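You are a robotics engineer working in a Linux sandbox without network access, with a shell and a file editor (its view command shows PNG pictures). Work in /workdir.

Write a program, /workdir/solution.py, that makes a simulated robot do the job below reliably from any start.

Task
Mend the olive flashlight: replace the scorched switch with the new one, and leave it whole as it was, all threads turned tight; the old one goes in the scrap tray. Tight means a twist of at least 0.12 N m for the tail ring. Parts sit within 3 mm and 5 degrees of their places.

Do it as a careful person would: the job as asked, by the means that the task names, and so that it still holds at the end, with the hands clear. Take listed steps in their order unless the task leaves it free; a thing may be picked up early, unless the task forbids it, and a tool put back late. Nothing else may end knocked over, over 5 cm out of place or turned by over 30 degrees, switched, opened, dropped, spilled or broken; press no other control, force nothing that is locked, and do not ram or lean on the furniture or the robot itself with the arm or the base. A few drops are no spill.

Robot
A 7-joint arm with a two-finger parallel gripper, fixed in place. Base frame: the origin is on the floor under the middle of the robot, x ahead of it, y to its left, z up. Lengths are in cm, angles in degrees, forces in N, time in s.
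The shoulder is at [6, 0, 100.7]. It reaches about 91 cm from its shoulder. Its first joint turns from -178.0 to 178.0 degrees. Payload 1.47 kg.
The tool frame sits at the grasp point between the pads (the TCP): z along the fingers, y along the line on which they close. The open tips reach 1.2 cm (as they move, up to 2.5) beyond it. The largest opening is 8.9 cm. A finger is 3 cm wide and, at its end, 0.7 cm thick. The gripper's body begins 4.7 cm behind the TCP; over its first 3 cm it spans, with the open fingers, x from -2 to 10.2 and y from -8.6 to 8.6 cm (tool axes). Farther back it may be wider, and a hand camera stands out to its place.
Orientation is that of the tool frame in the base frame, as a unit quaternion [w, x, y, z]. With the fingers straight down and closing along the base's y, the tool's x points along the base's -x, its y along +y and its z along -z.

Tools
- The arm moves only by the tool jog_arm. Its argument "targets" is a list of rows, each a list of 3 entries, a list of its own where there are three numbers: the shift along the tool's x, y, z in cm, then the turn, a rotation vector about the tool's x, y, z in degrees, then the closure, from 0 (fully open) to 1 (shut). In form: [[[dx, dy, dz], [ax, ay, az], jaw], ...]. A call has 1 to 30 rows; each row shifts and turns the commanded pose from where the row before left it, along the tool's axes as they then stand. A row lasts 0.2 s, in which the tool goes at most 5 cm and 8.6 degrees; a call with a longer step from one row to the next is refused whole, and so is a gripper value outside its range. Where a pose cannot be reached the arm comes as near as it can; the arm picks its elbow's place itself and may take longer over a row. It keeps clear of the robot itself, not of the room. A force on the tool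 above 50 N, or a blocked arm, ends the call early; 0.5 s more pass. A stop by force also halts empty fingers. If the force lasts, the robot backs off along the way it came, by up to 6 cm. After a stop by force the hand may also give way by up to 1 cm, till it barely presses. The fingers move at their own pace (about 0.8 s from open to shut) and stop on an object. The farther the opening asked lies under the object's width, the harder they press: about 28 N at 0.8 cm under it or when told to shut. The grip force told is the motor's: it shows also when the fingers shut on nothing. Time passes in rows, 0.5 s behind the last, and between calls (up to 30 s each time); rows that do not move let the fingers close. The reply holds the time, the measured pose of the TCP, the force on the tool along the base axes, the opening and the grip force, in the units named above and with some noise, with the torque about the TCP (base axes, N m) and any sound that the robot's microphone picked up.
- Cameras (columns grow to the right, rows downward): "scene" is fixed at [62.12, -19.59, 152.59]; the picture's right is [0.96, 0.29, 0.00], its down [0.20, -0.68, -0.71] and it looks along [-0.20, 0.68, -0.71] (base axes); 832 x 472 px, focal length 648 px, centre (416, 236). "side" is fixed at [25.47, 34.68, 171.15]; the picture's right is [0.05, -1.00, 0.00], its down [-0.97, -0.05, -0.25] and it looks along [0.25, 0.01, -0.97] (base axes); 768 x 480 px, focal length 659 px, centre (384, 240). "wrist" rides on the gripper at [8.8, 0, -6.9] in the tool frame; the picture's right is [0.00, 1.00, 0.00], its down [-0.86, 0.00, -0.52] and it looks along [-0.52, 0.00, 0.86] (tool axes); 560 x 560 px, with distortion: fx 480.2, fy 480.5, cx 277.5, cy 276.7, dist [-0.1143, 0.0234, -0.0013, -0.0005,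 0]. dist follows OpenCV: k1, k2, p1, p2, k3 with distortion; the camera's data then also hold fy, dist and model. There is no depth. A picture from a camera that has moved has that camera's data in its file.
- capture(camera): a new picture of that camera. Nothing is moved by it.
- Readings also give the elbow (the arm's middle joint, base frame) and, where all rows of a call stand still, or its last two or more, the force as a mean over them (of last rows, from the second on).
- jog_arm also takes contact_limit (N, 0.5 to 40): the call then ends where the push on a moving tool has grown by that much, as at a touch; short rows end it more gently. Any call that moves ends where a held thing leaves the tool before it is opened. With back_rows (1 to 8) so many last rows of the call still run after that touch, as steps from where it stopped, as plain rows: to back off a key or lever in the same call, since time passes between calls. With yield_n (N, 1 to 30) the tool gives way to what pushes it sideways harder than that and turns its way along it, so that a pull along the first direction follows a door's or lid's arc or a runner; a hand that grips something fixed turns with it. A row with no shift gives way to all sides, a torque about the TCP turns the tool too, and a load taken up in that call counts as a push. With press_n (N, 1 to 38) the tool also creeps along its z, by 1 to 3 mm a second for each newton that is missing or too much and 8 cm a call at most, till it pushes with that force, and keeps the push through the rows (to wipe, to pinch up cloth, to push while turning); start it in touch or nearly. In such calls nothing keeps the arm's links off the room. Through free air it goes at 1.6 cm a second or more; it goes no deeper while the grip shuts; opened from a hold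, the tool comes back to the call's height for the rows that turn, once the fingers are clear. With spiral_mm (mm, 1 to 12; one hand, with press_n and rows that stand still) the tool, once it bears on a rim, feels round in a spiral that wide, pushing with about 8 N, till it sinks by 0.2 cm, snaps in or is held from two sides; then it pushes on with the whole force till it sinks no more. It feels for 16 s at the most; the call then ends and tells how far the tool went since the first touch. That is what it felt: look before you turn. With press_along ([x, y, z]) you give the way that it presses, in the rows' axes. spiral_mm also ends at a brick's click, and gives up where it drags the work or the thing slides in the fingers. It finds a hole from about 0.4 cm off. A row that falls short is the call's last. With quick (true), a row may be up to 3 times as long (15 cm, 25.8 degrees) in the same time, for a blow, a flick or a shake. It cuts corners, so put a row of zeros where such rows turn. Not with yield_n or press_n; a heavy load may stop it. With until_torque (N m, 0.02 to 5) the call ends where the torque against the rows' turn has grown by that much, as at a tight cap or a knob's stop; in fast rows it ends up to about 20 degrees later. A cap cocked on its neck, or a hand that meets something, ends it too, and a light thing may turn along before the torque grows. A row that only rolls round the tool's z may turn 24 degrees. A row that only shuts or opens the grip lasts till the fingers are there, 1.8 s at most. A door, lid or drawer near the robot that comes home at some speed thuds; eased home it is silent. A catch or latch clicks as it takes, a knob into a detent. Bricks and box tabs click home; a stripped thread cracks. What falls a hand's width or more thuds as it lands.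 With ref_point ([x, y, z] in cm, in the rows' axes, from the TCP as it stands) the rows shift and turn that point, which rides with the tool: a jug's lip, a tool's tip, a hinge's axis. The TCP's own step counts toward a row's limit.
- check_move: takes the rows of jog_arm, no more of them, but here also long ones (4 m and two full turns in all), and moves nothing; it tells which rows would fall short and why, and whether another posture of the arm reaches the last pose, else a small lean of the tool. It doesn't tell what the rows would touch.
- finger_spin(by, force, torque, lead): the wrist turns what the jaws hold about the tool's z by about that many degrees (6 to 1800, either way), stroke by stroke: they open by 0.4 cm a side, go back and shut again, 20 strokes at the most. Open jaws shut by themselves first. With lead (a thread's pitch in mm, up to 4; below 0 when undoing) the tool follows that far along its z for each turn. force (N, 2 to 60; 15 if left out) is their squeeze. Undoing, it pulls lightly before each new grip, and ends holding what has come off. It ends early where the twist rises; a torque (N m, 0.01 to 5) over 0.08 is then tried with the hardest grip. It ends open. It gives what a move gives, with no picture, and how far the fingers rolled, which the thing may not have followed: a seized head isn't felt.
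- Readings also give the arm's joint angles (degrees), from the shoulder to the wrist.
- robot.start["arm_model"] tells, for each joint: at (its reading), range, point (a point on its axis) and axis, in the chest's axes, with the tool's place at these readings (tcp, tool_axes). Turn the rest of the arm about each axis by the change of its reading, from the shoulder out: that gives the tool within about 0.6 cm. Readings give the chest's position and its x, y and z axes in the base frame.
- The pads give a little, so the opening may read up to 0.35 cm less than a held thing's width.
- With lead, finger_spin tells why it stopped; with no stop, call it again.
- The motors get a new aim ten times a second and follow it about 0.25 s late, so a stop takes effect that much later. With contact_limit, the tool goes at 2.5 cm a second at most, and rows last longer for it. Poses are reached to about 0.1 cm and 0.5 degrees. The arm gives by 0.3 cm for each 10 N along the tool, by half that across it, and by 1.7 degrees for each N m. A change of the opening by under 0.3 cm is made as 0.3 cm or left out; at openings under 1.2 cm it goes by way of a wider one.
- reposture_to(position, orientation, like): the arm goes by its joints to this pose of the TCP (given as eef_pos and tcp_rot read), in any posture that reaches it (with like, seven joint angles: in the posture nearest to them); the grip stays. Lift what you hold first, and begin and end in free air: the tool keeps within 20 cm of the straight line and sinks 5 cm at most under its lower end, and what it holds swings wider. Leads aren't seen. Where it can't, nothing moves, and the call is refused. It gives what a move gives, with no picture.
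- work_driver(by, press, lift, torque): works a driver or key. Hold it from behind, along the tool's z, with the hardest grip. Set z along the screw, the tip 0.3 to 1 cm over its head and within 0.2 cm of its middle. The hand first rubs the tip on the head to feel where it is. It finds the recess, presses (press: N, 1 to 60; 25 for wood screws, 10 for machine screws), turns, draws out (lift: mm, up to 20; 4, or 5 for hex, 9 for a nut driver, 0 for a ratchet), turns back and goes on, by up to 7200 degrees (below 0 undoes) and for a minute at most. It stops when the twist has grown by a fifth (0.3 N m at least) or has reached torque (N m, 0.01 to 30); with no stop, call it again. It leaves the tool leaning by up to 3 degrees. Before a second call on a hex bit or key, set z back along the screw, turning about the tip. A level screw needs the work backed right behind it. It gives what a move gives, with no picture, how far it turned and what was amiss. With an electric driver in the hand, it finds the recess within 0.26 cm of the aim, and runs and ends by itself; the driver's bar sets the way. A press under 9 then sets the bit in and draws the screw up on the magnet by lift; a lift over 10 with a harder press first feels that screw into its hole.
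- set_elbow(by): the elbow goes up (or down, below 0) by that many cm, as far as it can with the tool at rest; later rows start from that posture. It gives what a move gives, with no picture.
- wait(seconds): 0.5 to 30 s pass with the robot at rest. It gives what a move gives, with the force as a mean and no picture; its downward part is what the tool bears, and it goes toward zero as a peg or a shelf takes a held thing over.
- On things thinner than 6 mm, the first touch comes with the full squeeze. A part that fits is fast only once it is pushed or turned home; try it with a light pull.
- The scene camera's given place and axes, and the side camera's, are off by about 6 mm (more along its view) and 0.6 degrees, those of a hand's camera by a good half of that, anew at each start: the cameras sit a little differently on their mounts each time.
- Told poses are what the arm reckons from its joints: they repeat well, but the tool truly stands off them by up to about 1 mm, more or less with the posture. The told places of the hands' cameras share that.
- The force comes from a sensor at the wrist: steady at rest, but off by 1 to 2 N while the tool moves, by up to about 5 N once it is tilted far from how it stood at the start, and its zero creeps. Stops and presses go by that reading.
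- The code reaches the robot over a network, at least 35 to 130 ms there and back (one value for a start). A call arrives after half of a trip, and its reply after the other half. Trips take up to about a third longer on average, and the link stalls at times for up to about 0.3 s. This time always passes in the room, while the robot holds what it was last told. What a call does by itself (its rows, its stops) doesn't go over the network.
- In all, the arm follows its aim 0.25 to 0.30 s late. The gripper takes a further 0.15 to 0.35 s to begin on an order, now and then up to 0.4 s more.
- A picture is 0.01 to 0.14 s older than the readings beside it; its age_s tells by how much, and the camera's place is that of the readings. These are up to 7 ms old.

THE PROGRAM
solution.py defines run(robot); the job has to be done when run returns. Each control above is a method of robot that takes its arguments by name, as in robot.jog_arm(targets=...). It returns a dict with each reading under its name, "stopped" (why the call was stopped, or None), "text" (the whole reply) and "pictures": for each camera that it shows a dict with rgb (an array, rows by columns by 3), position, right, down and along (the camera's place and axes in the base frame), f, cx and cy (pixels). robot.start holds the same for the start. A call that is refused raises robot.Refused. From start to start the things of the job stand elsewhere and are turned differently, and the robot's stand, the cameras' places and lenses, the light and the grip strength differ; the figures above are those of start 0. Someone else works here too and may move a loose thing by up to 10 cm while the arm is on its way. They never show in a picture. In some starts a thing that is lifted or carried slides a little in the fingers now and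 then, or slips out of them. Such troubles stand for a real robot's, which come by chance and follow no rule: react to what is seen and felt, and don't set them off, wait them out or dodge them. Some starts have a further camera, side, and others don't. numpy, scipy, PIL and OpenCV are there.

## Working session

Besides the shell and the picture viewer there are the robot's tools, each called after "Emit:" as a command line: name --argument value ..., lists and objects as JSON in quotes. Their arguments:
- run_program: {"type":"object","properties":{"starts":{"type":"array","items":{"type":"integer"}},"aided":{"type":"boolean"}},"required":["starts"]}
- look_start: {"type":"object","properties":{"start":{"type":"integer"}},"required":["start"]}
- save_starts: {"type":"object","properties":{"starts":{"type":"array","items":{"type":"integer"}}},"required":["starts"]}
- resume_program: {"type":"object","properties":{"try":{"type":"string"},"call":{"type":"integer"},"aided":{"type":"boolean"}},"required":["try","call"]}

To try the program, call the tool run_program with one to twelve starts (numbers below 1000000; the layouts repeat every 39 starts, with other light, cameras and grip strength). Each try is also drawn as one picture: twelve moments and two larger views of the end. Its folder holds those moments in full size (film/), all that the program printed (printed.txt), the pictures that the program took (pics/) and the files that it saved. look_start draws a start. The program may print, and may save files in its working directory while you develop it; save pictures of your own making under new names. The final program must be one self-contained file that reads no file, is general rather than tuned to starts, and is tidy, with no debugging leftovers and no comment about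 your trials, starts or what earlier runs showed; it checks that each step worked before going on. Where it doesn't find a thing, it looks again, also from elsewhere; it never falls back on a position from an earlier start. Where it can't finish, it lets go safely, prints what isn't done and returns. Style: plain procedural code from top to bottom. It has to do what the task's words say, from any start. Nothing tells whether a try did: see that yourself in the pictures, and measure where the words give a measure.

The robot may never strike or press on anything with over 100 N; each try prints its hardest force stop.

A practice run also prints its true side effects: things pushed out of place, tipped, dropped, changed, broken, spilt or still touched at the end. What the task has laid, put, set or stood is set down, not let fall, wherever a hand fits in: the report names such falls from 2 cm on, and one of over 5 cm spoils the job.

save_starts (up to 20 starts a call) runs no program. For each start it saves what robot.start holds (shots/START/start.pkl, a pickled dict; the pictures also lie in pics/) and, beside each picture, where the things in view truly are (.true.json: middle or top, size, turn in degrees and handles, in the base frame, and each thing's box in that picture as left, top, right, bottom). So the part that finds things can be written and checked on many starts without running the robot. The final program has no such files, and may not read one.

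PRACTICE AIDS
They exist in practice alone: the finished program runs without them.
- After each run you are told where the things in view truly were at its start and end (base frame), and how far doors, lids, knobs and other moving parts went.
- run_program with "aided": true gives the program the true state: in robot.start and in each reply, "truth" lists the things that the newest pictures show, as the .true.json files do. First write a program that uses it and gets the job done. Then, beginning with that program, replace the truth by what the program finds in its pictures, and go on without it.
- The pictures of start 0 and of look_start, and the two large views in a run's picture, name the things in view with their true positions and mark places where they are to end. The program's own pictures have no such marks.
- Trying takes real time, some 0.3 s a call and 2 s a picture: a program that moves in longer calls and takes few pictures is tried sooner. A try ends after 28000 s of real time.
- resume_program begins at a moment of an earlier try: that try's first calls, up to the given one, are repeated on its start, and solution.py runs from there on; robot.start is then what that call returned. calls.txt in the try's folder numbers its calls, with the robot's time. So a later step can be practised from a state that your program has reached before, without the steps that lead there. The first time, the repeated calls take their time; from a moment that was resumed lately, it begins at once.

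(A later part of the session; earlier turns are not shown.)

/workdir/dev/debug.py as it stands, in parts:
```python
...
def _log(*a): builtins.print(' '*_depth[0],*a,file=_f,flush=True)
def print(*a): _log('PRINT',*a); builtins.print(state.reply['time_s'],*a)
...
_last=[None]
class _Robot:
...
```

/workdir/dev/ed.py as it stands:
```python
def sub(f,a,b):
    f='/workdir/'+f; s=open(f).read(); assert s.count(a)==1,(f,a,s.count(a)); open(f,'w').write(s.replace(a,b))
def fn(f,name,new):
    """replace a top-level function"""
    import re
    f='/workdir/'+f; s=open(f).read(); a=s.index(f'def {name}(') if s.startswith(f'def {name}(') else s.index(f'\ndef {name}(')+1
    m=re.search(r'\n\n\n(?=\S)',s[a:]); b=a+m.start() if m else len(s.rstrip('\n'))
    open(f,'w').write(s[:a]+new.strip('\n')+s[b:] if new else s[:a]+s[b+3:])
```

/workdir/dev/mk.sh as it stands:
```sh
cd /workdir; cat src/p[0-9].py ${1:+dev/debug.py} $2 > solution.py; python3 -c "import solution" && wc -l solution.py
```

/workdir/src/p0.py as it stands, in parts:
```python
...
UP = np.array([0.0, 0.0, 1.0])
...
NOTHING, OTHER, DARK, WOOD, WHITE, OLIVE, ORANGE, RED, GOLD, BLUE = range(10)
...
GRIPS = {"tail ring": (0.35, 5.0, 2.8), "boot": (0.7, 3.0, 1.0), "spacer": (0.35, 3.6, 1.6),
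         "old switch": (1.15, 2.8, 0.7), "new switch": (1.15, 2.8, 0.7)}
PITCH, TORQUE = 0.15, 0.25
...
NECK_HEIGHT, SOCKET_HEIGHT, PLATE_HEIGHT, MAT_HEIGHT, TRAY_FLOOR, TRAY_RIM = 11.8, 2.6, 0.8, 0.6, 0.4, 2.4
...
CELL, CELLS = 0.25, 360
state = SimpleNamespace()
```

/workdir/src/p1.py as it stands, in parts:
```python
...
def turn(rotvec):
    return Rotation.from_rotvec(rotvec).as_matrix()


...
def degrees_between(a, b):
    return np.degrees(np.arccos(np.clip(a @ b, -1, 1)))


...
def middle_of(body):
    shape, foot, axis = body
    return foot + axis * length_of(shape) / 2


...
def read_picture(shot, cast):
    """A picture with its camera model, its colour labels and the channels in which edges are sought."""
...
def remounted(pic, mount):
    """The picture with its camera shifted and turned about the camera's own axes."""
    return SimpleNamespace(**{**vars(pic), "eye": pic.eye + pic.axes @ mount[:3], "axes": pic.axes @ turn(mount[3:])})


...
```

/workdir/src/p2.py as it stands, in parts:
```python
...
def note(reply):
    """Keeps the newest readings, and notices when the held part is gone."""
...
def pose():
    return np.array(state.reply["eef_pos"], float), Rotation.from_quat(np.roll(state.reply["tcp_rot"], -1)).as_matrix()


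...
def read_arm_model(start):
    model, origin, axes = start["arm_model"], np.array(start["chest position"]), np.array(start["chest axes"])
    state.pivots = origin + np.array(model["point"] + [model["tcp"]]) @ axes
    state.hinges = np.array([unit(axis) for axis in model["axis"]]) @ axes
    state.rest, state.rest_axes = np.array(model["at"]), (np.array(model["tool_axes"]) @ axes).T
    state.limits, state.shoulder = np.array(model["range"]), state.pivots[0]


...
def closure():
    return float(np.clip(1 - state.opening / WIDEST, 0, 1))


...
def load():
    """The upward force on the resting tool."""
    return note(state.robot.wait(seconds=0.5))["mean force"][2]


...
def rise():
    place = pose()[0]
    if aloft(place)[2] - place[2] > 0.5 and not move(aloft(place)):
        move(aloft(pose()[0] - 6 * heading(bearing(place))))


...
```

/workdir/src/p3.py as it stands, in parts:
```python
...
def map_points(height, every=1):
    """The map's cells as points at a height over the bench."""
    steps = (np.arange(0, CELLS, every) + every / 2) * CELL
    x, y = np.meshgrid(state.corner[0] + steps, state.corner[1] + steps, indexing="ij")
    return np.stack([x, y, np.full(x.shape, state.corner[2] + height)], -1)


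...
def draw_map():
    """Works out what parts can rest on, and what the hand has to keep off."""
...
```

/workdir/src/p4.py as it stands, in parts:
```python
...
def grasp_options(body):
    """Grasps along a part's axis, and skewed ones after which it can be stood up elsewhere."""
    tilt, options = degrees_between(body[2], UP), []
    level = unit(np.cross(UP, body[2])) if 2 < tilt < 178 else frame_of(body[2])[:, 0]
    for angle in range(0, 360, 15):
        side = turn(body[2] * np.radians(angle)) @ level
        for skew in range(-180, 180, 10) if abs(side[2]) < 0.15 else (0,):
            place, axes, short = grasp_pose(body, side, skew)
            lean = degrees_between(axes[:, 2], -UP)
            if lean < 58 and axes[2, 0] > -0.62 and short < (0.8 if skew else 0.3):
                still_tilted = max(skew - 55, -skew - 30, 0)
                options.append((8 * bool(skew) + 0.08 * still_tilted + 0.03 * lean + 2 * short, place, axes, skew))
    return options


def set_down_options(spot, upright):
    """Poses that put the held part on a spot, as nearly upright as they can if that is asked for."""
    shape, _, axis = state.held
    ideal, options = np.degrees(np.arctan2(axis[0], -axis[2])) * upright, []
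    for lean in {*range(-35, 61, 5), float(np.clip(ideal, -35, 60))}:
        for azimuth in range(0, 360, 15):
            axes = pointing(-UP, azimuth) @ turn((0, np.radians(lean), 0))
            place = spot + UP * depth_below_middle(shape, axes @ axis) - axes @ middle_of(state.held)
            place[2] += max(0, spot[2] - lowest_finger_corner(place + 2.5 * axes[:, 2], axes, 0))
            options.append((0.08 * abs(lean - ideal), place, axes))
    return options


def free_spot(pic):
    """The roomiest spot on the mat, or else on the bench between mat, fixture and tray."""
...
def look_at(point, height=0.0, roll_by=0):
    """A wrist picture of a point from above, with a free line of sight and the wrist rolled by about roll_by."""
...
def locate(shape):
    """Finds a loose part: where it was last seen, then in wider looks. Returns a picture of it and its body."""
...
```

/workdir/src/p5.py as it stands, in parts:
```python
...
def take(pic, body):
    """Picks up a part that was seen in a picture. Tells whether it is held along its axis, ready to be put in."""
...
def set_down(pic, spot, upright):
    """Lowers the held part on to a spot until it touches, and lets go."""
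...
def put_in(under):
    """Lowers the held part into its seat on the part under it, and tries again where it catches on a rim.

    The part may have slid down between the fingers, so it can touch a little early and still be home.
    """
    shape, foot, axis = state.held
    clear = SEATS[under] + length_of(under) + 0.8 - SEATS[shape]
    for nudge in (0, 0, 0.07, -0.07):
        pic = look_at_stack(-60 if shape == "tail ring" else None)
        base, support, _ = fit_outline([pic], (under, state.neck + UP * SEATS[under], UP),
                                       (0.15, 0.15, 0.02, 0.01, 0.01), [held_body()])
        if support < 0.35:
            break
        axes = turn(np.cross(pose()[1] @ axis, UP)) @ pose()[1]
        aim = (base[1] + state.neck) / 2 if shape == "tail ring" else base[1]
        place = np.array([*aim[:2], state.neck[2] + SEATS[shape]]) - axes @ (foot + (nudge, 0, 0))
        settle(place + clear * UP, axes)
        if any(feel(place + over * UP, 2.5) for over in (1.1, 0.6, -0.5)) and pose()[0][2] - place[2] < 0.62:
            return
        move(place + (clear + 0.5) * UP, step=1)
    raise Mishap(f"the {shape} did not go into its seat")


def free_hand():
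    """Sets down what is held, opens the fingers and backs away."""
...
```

View /workdir/dev/s.jpg

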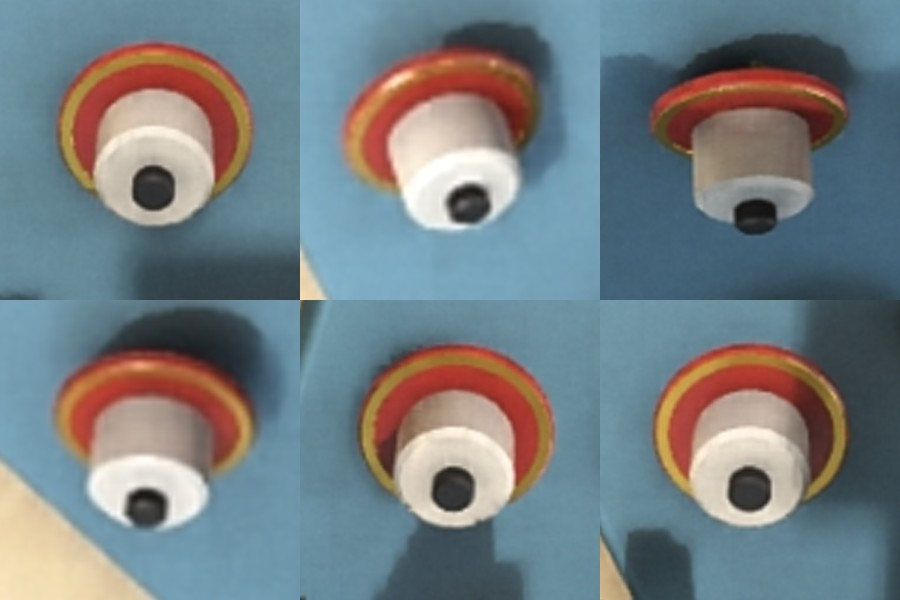

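```bash
cd /workdir && for s in 1 4 27; do echo == $s; sed -n '/locate new/,/put_in neck/p' runs/015_start$s/log.txt | cut -c1-170 | grep -v 'steadied\|settle\|in_seat\|top_of'| tail -n +11; done; grep -h 'settle' runs/015*/log.txt | python3 -c "
import sys,re,numpy as np
E=[]
for l in sys.stdin:
    v=re.findall(r'\[([^\]]*)\]',l); a=np.array(v[0].split(),float); b=np.array(v[3].split(),float); E.append(b-a)
E=np.array(E); print(len(E),E.mean(0),E.std(0),np.percentile(np.linalg.norm(E,axis=1),[25,50,75,95]))"
```

```text
== 1
   cheapest list 0.70 = ([46.46 37.08 98.86],z[ 0.  0. -1.]y[0. 1. 0.])
   pic30 wrist [46.45 37.12 98.91] op 2.35 |switch [46.9, 37.0, 96.9] 30 |spacer [46.8, 32.9, 77.3] 0 |h boot [48.0, 37.1, 77.4] 0 |l ring [41.5, 35.4, 77.9] 0
   free_spot pic30 = [52.59 38.71 76.66]
   cheapest list 3.65 arr = ([51.61 38.71 79.56],z[ 0.42 -0.   -0.91]y[0. 1. 0.])
   feel [51.61 38.71 78.76] 2 = True at [51.62 38.72 79.52] [0.0, -0.3, 0.1]
   > release t 252.4 call 171
 > put_together t 254.9 call 173
  pic31 wrist [58.23 24.61 96.34] op 3.67
  > locate new switch t 258.0 call 176
   cheapest list 3.65 = ([52.5  38.72 96.36],z[ 0.  0. -1.]y[0.64 0.77 0.  ])
   pic32 wrist [52.45 38.75 96.4 ] op 3.67 |switch [52.8, 38.6, 77.7] 0
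   find_part pic32 new switch = (0.79,(new switch,[52.68 38.84 76.66],[-0.  0.  1.]))
  > take pic32 (new switch,[52.68 38.84 76.66],[-0.  0.  1.]) t 260.8 call 178
   cheapest list 2.80 arr = ([52.68 38.84 80.32],z[ 0. -0. -1.]y[ 0.71  0.71 -0.  ],0)
   pic33 wrist [52.64 38.9  84.22] op 2.76 |switch [52.8, 38.6, 77.7] 0
   judged take (0.76,(new switch,[52.68 38.8  76.65],[-0. -0.  1.]))
   hold (new switch,[52.67 38.8  76.66],[-0. -0.  1.]) = None held (new switch,[0.02 0.   3.66],[-0.  0. -1.])
  > put_in neck t 278.4 call 190
== 4
   cheapest list 0.70 = ([47.89 49.46 98.86],z[ 0.  0. -1.]y[0.34 0.94 0.  ])
   pic30 wrist [48.09 49.35 98.76] op 2.36 |switch [48.0, 49.4, 96.7] 20 |spacer [47.8, 44.9, 77.3] 0 |h boot [48.9, 49.3, 77.4] 0 |l ring [42.8, 47.9, 77.9] 0
   free_spot pic30 = [45.85 52.05 76.66]
   cheapest list 3.66 arr = ([45.36 52.55 79.62],z[ 0.3  -0.3  -0.91]y[0.71 0.71 0.  ])
   feel [45.36 52.55 78.82] 2 = True at [45.4  52.55 79.57] [0.2, -0.3, 0.5]
   > release t 257.6 call 174
 > put_together t 260.2 call 176
  pic31 wrist [54.7  34.96 96.32] op 3.69
  > locate new switch t 263.9 call 179
   cheapest list 3.66 = ([45.96 51.99 96.36],z[ 0.  0. -1.]y[0.87 0.5  0.  ])
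   pic32 wrist [45.95 51.96 96.36] op 3.69 |switch [46.0, 52.0, 77.7] 0 |h boot [48.9, 49.3, 77.4] 0 |l ring [42.8, 47.9, 77.9] 0
   find_part pic32 new switch = (0.80,(new switch,[45.92 52.01 76.67],[-0.    0.01  1.  ]))
  > take pic32 (new switch,[45.92 52.01 76.67],[-0.    0.01  1.  ]) t 266.7 call 181
   cheapest list 2.80 arr = ([45.92 52.02 80.32],z[ 0. -0. -1.]y[ 0.71  0.71 -0.  ],0)
   pic33 wrist [45.94 51.96 84.2 ] op 2.77 |switch [46.0, 52.0, 77.7] 0 |h boot [48.9, 49.3, 77.4] 0 |l ring [42.8, 47.9, 77.9] 0
   judged take (0.75,(new switch,[45.97 51.86 76.66],[ 0. -0.  1.]))
   hold (new switch,[45.97 51.86 76.66],[0. 0. 1.]) = None held (new switch,[-0.04 -0.    3.67],[-0.01  0.   -1.  ])
  > put_in neck t 283.5 call 194
== 27
   cheapest list 0.70 = ([67.28  8.7  98.92],z[ 0.  0. -1.]y[0.87 0.5  0.  ])
   pic30 wrist [67.28  8.71 98.95] op 1.4 |switch [67.2, 8.8, 96.2] 26 |spacer [68.8, 6.1, 77.3] 0 |h boot [65.7, 12.4, 77.4] 0 |l ring [61.8, 7.2, 77.9] 0
   free_spot pic30 = [62.43 11.87 76.72]
   cheapest list 2.70 arr = ([61.09 12.65 79.82],z[ 0.61 -0.35 -0.71]y[-0.5  -0.87  0.  ])
   feel [61.09 12.65 79.02] 2 = True at [61.08 12.57 79.75] [0.6, -0.4, 1.3]
   > release t 257.7 call 176
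 > put_together t 260.0 call 178
  pic31 wrist [68.61 -8.95 96.44] op 2.8
  > locate new switch t 263.9 call 181
   cheapest list 2.80 = ([62.51 11.75 96.42],z[ 0.  0. -1.]y[-0.87  0.5   0.  ])
   pic32 wrist [62.49 11.93 96.4 ] op 2.8 |switch [62.6, 11.9, 77.7] 33 |h boot [65.7, 12.4, 77.4] 0 |l ring [61.8, 7.2, 77.9] 0
   find_part pic32 new switch = (0.72,(new switch,[63.15 11.65 77.01],[-0.48  0.25  0.84]))
  > take pic32 (new switch,[63.15 11.65 77.01],[-0.48  0.25  0.84]) t 266.6 call 183
   cheapest list 2.80 arr = ([61.37 12.58 80.14],z[ 0.48 -0.25 -0.84]y[ 0.75 -0.39  0.54],0)
   pic33 wrist [59.49 13.62 83.48] op 2.8 |switch [62.6, 11.9, 77.7] 33
   judged take (0.72,(new switch,[63.13 11.75 76.99],[-0.49  0.26  0.84]))
   hold (new switch,[63.13 11.75 76.99],[-0.49  0.26  0.84]) = None held (new switch,[0.  0.  3.7],[-0.  0. -1.])
  > put_in neck t 284.1 call 194
113 [ 0.00433628 -0.00159292  0.00389381] [0.04069911 0.04494965 0.04689347] [0.03605551 0.07071068 0.08944272 0.12766786]
```

```bash
cd /workdir && sed -n 174,180p runs/015_start38/calls.txt | cut -c1-200; python3 - <<'EOF'
import sys; sys.path.insert(0,'dev')
from ed import *
for sw,body,board in (('new','WHITE','RED'),('old','DARK','OTHER')):
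    sub('src/p0.py',f'"{sw} switch": [(0, 0.6, 0.55, 0.55, 0, OTHER), (0.6, 0.8, 1.17, 1.17, 1.0, GOLD)',f'"{sw} switch": [(0, 0.6, 0.25, 0.25, 0, OTHER), (0.6, 0.8, 1.17, 1.17, 1.0, GOLD)')
sub('src/p0.py','"old switch": (1.15, 2.8, 0.7), "new switch": (1.15, 2.8, 0.7)','"old switch": (1.1, 2.8, 0.7), "new switch": (1.0, 2.8, 0.7)')
sub('src/p4.py','options.append((0.08 * abs(lean - ideal), place, axes))','options.append((0.08 * abs(lean - ideal) + upright * 0.3 * min(abs(lean - ideal), 12), place, axes))')
sub('src/p4.py','0.03 * lean + 2 * short,','0.03 * lean + 2 * short + 3 * abs(side[2]),')
sub('src/p5.py','for nudge in (0, 0, 0.07, -0.07):','for nudge in (0, 0, 0, 0.06, -0.06, 0):')
EOF
cat > dev/restore.py <<'EOF'

def restore(robot,run_,i,start):
    """state as it was at picture i of an earlier debug run"""
    import glob
    e=pickle.load(open(glob.glob(f'/workdir/runs/{run_}*/pics.pkl')[0],'rb')); st=e[i]['st']
    s0=pickle.load(open(f'/workdir/shots/{start}/start.pkl','rb'))
    state.robot=_Robot(robot); state.reply=s0
    state.wrist_eye = (np.array(s0["pictures"]["wrist"]["position"]) - pose()[0]) @ pose()[1]
    read_arm_model(s0); state.reply=robot.start; state.opening=robot.start['opening']; _last[0]=robot.start
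    state.held, state.handled, state.unscrewed = None, "tail ring", True
    state.last_seen, state.blocked, state.mount, state.views = {}, [], e[i]['mount'], []
    state.casts={x['cam']:x['cast'] for x in e}
    state.neck=st['neck'].copy(); state.corner=st['corner'].copy()
    for k in('mat','tray','plate'): setattr(state,k,np.unpackbits(st[k])[:CELLS*CELLS].reshape(CELLS,CELLS)>0)
    state.clutter=st['clutter'].astype('f4'); draw_map()
    for x in e[:i+1]:
        if x['cam']=='wrist' and x['pose'][0][2]>104: state.views.append(remounted(read_picture({**x['shot'],'rgb':cv2.imdecode(x['shot']['rgb'],1)},x['cast']),x['mount']))
        for n,m in {'tail ring':'tail ring','switch boot':'boot','switch spacer':'spacer','new switch':'new switch','scorched switch':'old switch'}.items():
            if n in x['T']: state.last_seen[m]=np.array(x['T'][n]['centre'])
def truth(n):
    r=state.robot.capture(camera='wrist'); t=[t for t in r.get('truth') or [] if t['name']==n]
    return (np.array(t[0]['centre']),t[0]['tilt']) if t else (None,None)
def run(robot):
    try: experiment(robot)
    except Exception: _log(traceback.format_exc()); builtins.print(traceback.format_exc()[-600:])
    pickle.dump(_pics,open('pics.pkl','wb'))
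EOF
cat > dev/e1.py <<'EOF'
def experiment(robot):
    restore(robot,'015_start38',30,38)
    rise(); p0=pose()[0]
    for k,rows in enumerate(([[0,0,0]]*3,[[0,0,0.5]]*5,[[0,0,-0.5]]*5,[[0.05,0,0]]*5,[[0,0.1,0]]*4)):
        out=[]
        for r in rows:
            a,ax=pose(); note(state.robot.jog_arm(targets=[[r,[0,0,0],closure()]])); out.append((pose()[0]-a)@ax-r)
        _log('ERR',rows[0],np.array(out).round(2).tolist())
    for k in range(7):
        try:
            pic,body=locate('new switch')
            straight=take(pic,body)
            c,t=truth('new switch'); place,axes=pose()
            _log('RESULT',k,'straight',straight,'tilt before',round(degrees_between(body[2],UP)),'op',state.reply['opening'],'true tilt',t,'tool tilt',round(degrees_between(axes[:,2],-UP)),'mid',(c-place)@axes,middle_of(state.held))
            pic = look_at(map_points(MAT_HEIGHT)[state.mat].mean(0), state.neck[2] + 11)
            spot=free_spot(pic); az=47*k*2
            s,f,a=state.held; state.held=s,f,turn((0,np.radians(25),0))@a
            set_down(pic,spot,True)
        except Mishap as m:
            _log('RESULT',k,m); free_hand()
EOF
sh dev/mk.sh d "dev/restore.py dev/e1.py"
```

```text
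174 268.6 s jog_arm
175 271.8 s jog_arm
176 273.0 s jog_arm
177 274.3 s jog_arm
178 276.4 s jog_arm
179 278.9 s reposture_to
180 279.1 s capture
1321 solution.py
```

Emit:
resume_program --try "015_start38" --call 177 --aided true

```text
start 38: the program ran to its end; ended at 558 s after 200 calls; force stops 0; side effects: none; picture: runs/016_start38/film.png
truly, at the start (base frame, cm): new switch middle [48.3, 59.8, 77.1], turned -3.0 degrees; switch boot middle [61.9, 35.0, 90.4], turned -45.0 degrees; tail ring middle [61.9, 35.0, 89.1], turned -45.0 degrees; scrap top [72.6, 25.9, 76.5], turned -37.0 degrees
truly, at the end (base frame, cm): new switch middle [46.8, 50.2, 77.7], turned -55.0 degrees; switch spacer middle [49.2, 42.8, 77.3], turned -44.0 degrees; switch boot middle [50.2, 46.9, 77.4], turned -29.0 degrees; tail ring middle [44.0, 45.4, 77.9], turned 21.0 degrees; scorched switch middle [72.9, 26.5, 77.5], turned -89.0 degrees; scrap top [72.6, 25.9, 76.5], turned -37.0 degrees; repair board middle [48.9, 47.1, 76.8], turned -45.0 degrees; solder spool middle [55.6, 70.3, 78.2], turned -15.0 degrees; olive flashlight middle [61.9, 35.0, 82.8], turned -45.0 degrees; nail brush middle [45.6, 76.0, 77.8], turned -40.0 degrees; soldering iron cord middle [70.2, 56.2, 76.7]; soldering iron middle [68.8, 71.7, 80.7], turned 45.0 degrees; cotton swab middle [52.0, 81.2, 76.3], turned 49.0 degrees; soldering iron stand middle [68.6, 71.4, 78.8], turned -45.0 degrees; led board middle [60.8, 79.2, 76.2], turned 35.0 degrees; cotton swab middle [50.7, 83.0, 76.3], turned 42.0 degrees
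truly, parts that move: solder station heat dial turns from -120 (shut) to 120 (open) degrees: -120 at the start, -120 to -120 on the way, -120 at the end; fume fan switch turns from -12 (shut) to 12 (open) degrees: -12 at the start, -12 to -12 on the way, -12 at the end; solder station power switch turns from -12 (shut) to 12 (open) degrees: -12 at the start, -12 to -12 on the way, -12 at the end; top drawer unit drawer slides from 0 (shut) to 455 (open) mm: 0 at the start, 0 to 0 on the way, 0 at the end
```

```bash
cd /workdir && grep 'ERR\|RESULT' runs/016_start38/log.txt | cut -c1-220
```

```text
 ERR [0, 0, 0] [[-0.0, 0.02, 0.02], [0.0, 0.0, 0.0], [0.0, 0.0, 0.0]]
 ERR [0, 0, 0.5] [[-0.07, -0.06, -0.02], [0.0, 0.08, 0.03], [-0.03, -0.08, -0.04], [0.04, 0.05, 0.08], [-0.0, 0.01, -0.07]]
 ERR [0, 0, -0.5] [[0.03, -0.04, 0.02], [0.02, 0.07, 0.03], [0.02, -0.06, 0.04], [0.04, 0.01, -0.06], [-0.05, 0.04, 0.06]]
 ERR [0.05, 0, 0] [[-0.02, -0.0, -0.02], [-0.02, -0.01, -0.06], [-0.05, 0.0, 0.0], [0.1, -0.03, 0.07], [-0.06, 0.01, -0.01]]
 ERR [0, 0.1, 0] [[-0.0, -0.01, -0.01], [0.02, -0.02, -0.02], [0.02, 0.01, 0.01], [0.02, 0.02, -0.01]]
 RESULT 0 straight True tilt before 32 op 1.4 true tilt 34 tool tilt 33 mid [-0.01  0.03  2.77] [-0.03  0.    2.9 ]
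 RESULT 1 straight True tilt before 32 op 1.4 true tilt 33 tool tilt 33 mid [-0.04 -0.05  2.78] [-0.04  0.    2.72]
 RESULT 2 straight True tilt before 33 op 1.4 true tilt 34 tool tilt 33 mid [-0.12  0.04  2.61] [-0.05 -0.    2.55]
 RESULT 3 straight True tilt before 32 op 1.4 true tilt 33 tool tilt 33 mid [-0.06  0.02  2.59] [-0.04  0.    2.5 ]
 RESULT 4 straight True tilt before 32 op 1.4 true tilt 33 tool tilt 33 mid [-0.    0.06  2.51] [-0.02  0.    2.48]
 RESULT 5 straight False tilt before 32 op 2.4 true tilt 33 tool tilt 16 mid [0.02 0.02 2.13] [ 0.06 -0.    2.08]
 RESULT 6 straight True tilt before 32 op 1.4 true tilt 34 tool tilt 34 mid [-0.01 -0.08  2.65] [-0.05  0.    2.52]
```

```bash
cd /workdir && cat > dev/sum.py <<'EOF'
import sys,glob,re
for d in sorted(glob.glob(f'/workdir/runs/{sys.argv[1]}*/log.txt'),key=lambda s:int(re.search(r'start(\d+)',s)[1])):
    L=open(d).read().split('\n'); ins=[]
    for l in L:
        if '> put_in' in l: ins.append(0)
        if 'fit put_in' in l: ins[-1]+=1
    sc=lambda k:[float(re.search(r'\((\d\.\d+)',l)[1]) for l in L if k in l]
    fp=[float(re.search(r'= \((\d\.\d+)',l)[1]) for l in L[[i for i,l in enumerate(L) if 'take_apart' in l][0] if any('take_apart' in l for l in L) else 0:] if 'find_part' in l]
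    print(d.split('/')[-2],'ins',ins,'cal',[re.search(r'\),(0\.\d+)',l)[1] for l in L if 'fit measure' in l][-1:],'take',min(sc('judged take'),default=0),'find',[x for x in fp if x<0.62],'ring',[l.split()[-1] for l in L if 'touch_ring' in l],'rect',[l.split(',')[-1][:-1] for l in L if 'find_rectangle' in l])
    for l in L:
        if 'PRINT' in l and 'is whole' not in l and 'is in the scrap' not in l or 'STOP' in l and 'finger_spin' not in l or 'SOUND' in l or 'REFUSED' in l or 'Error' in l: print('     ',l.strip()[:130])
EOF
sh dev/mk.sh d
```

```text
1275 solution.py
```

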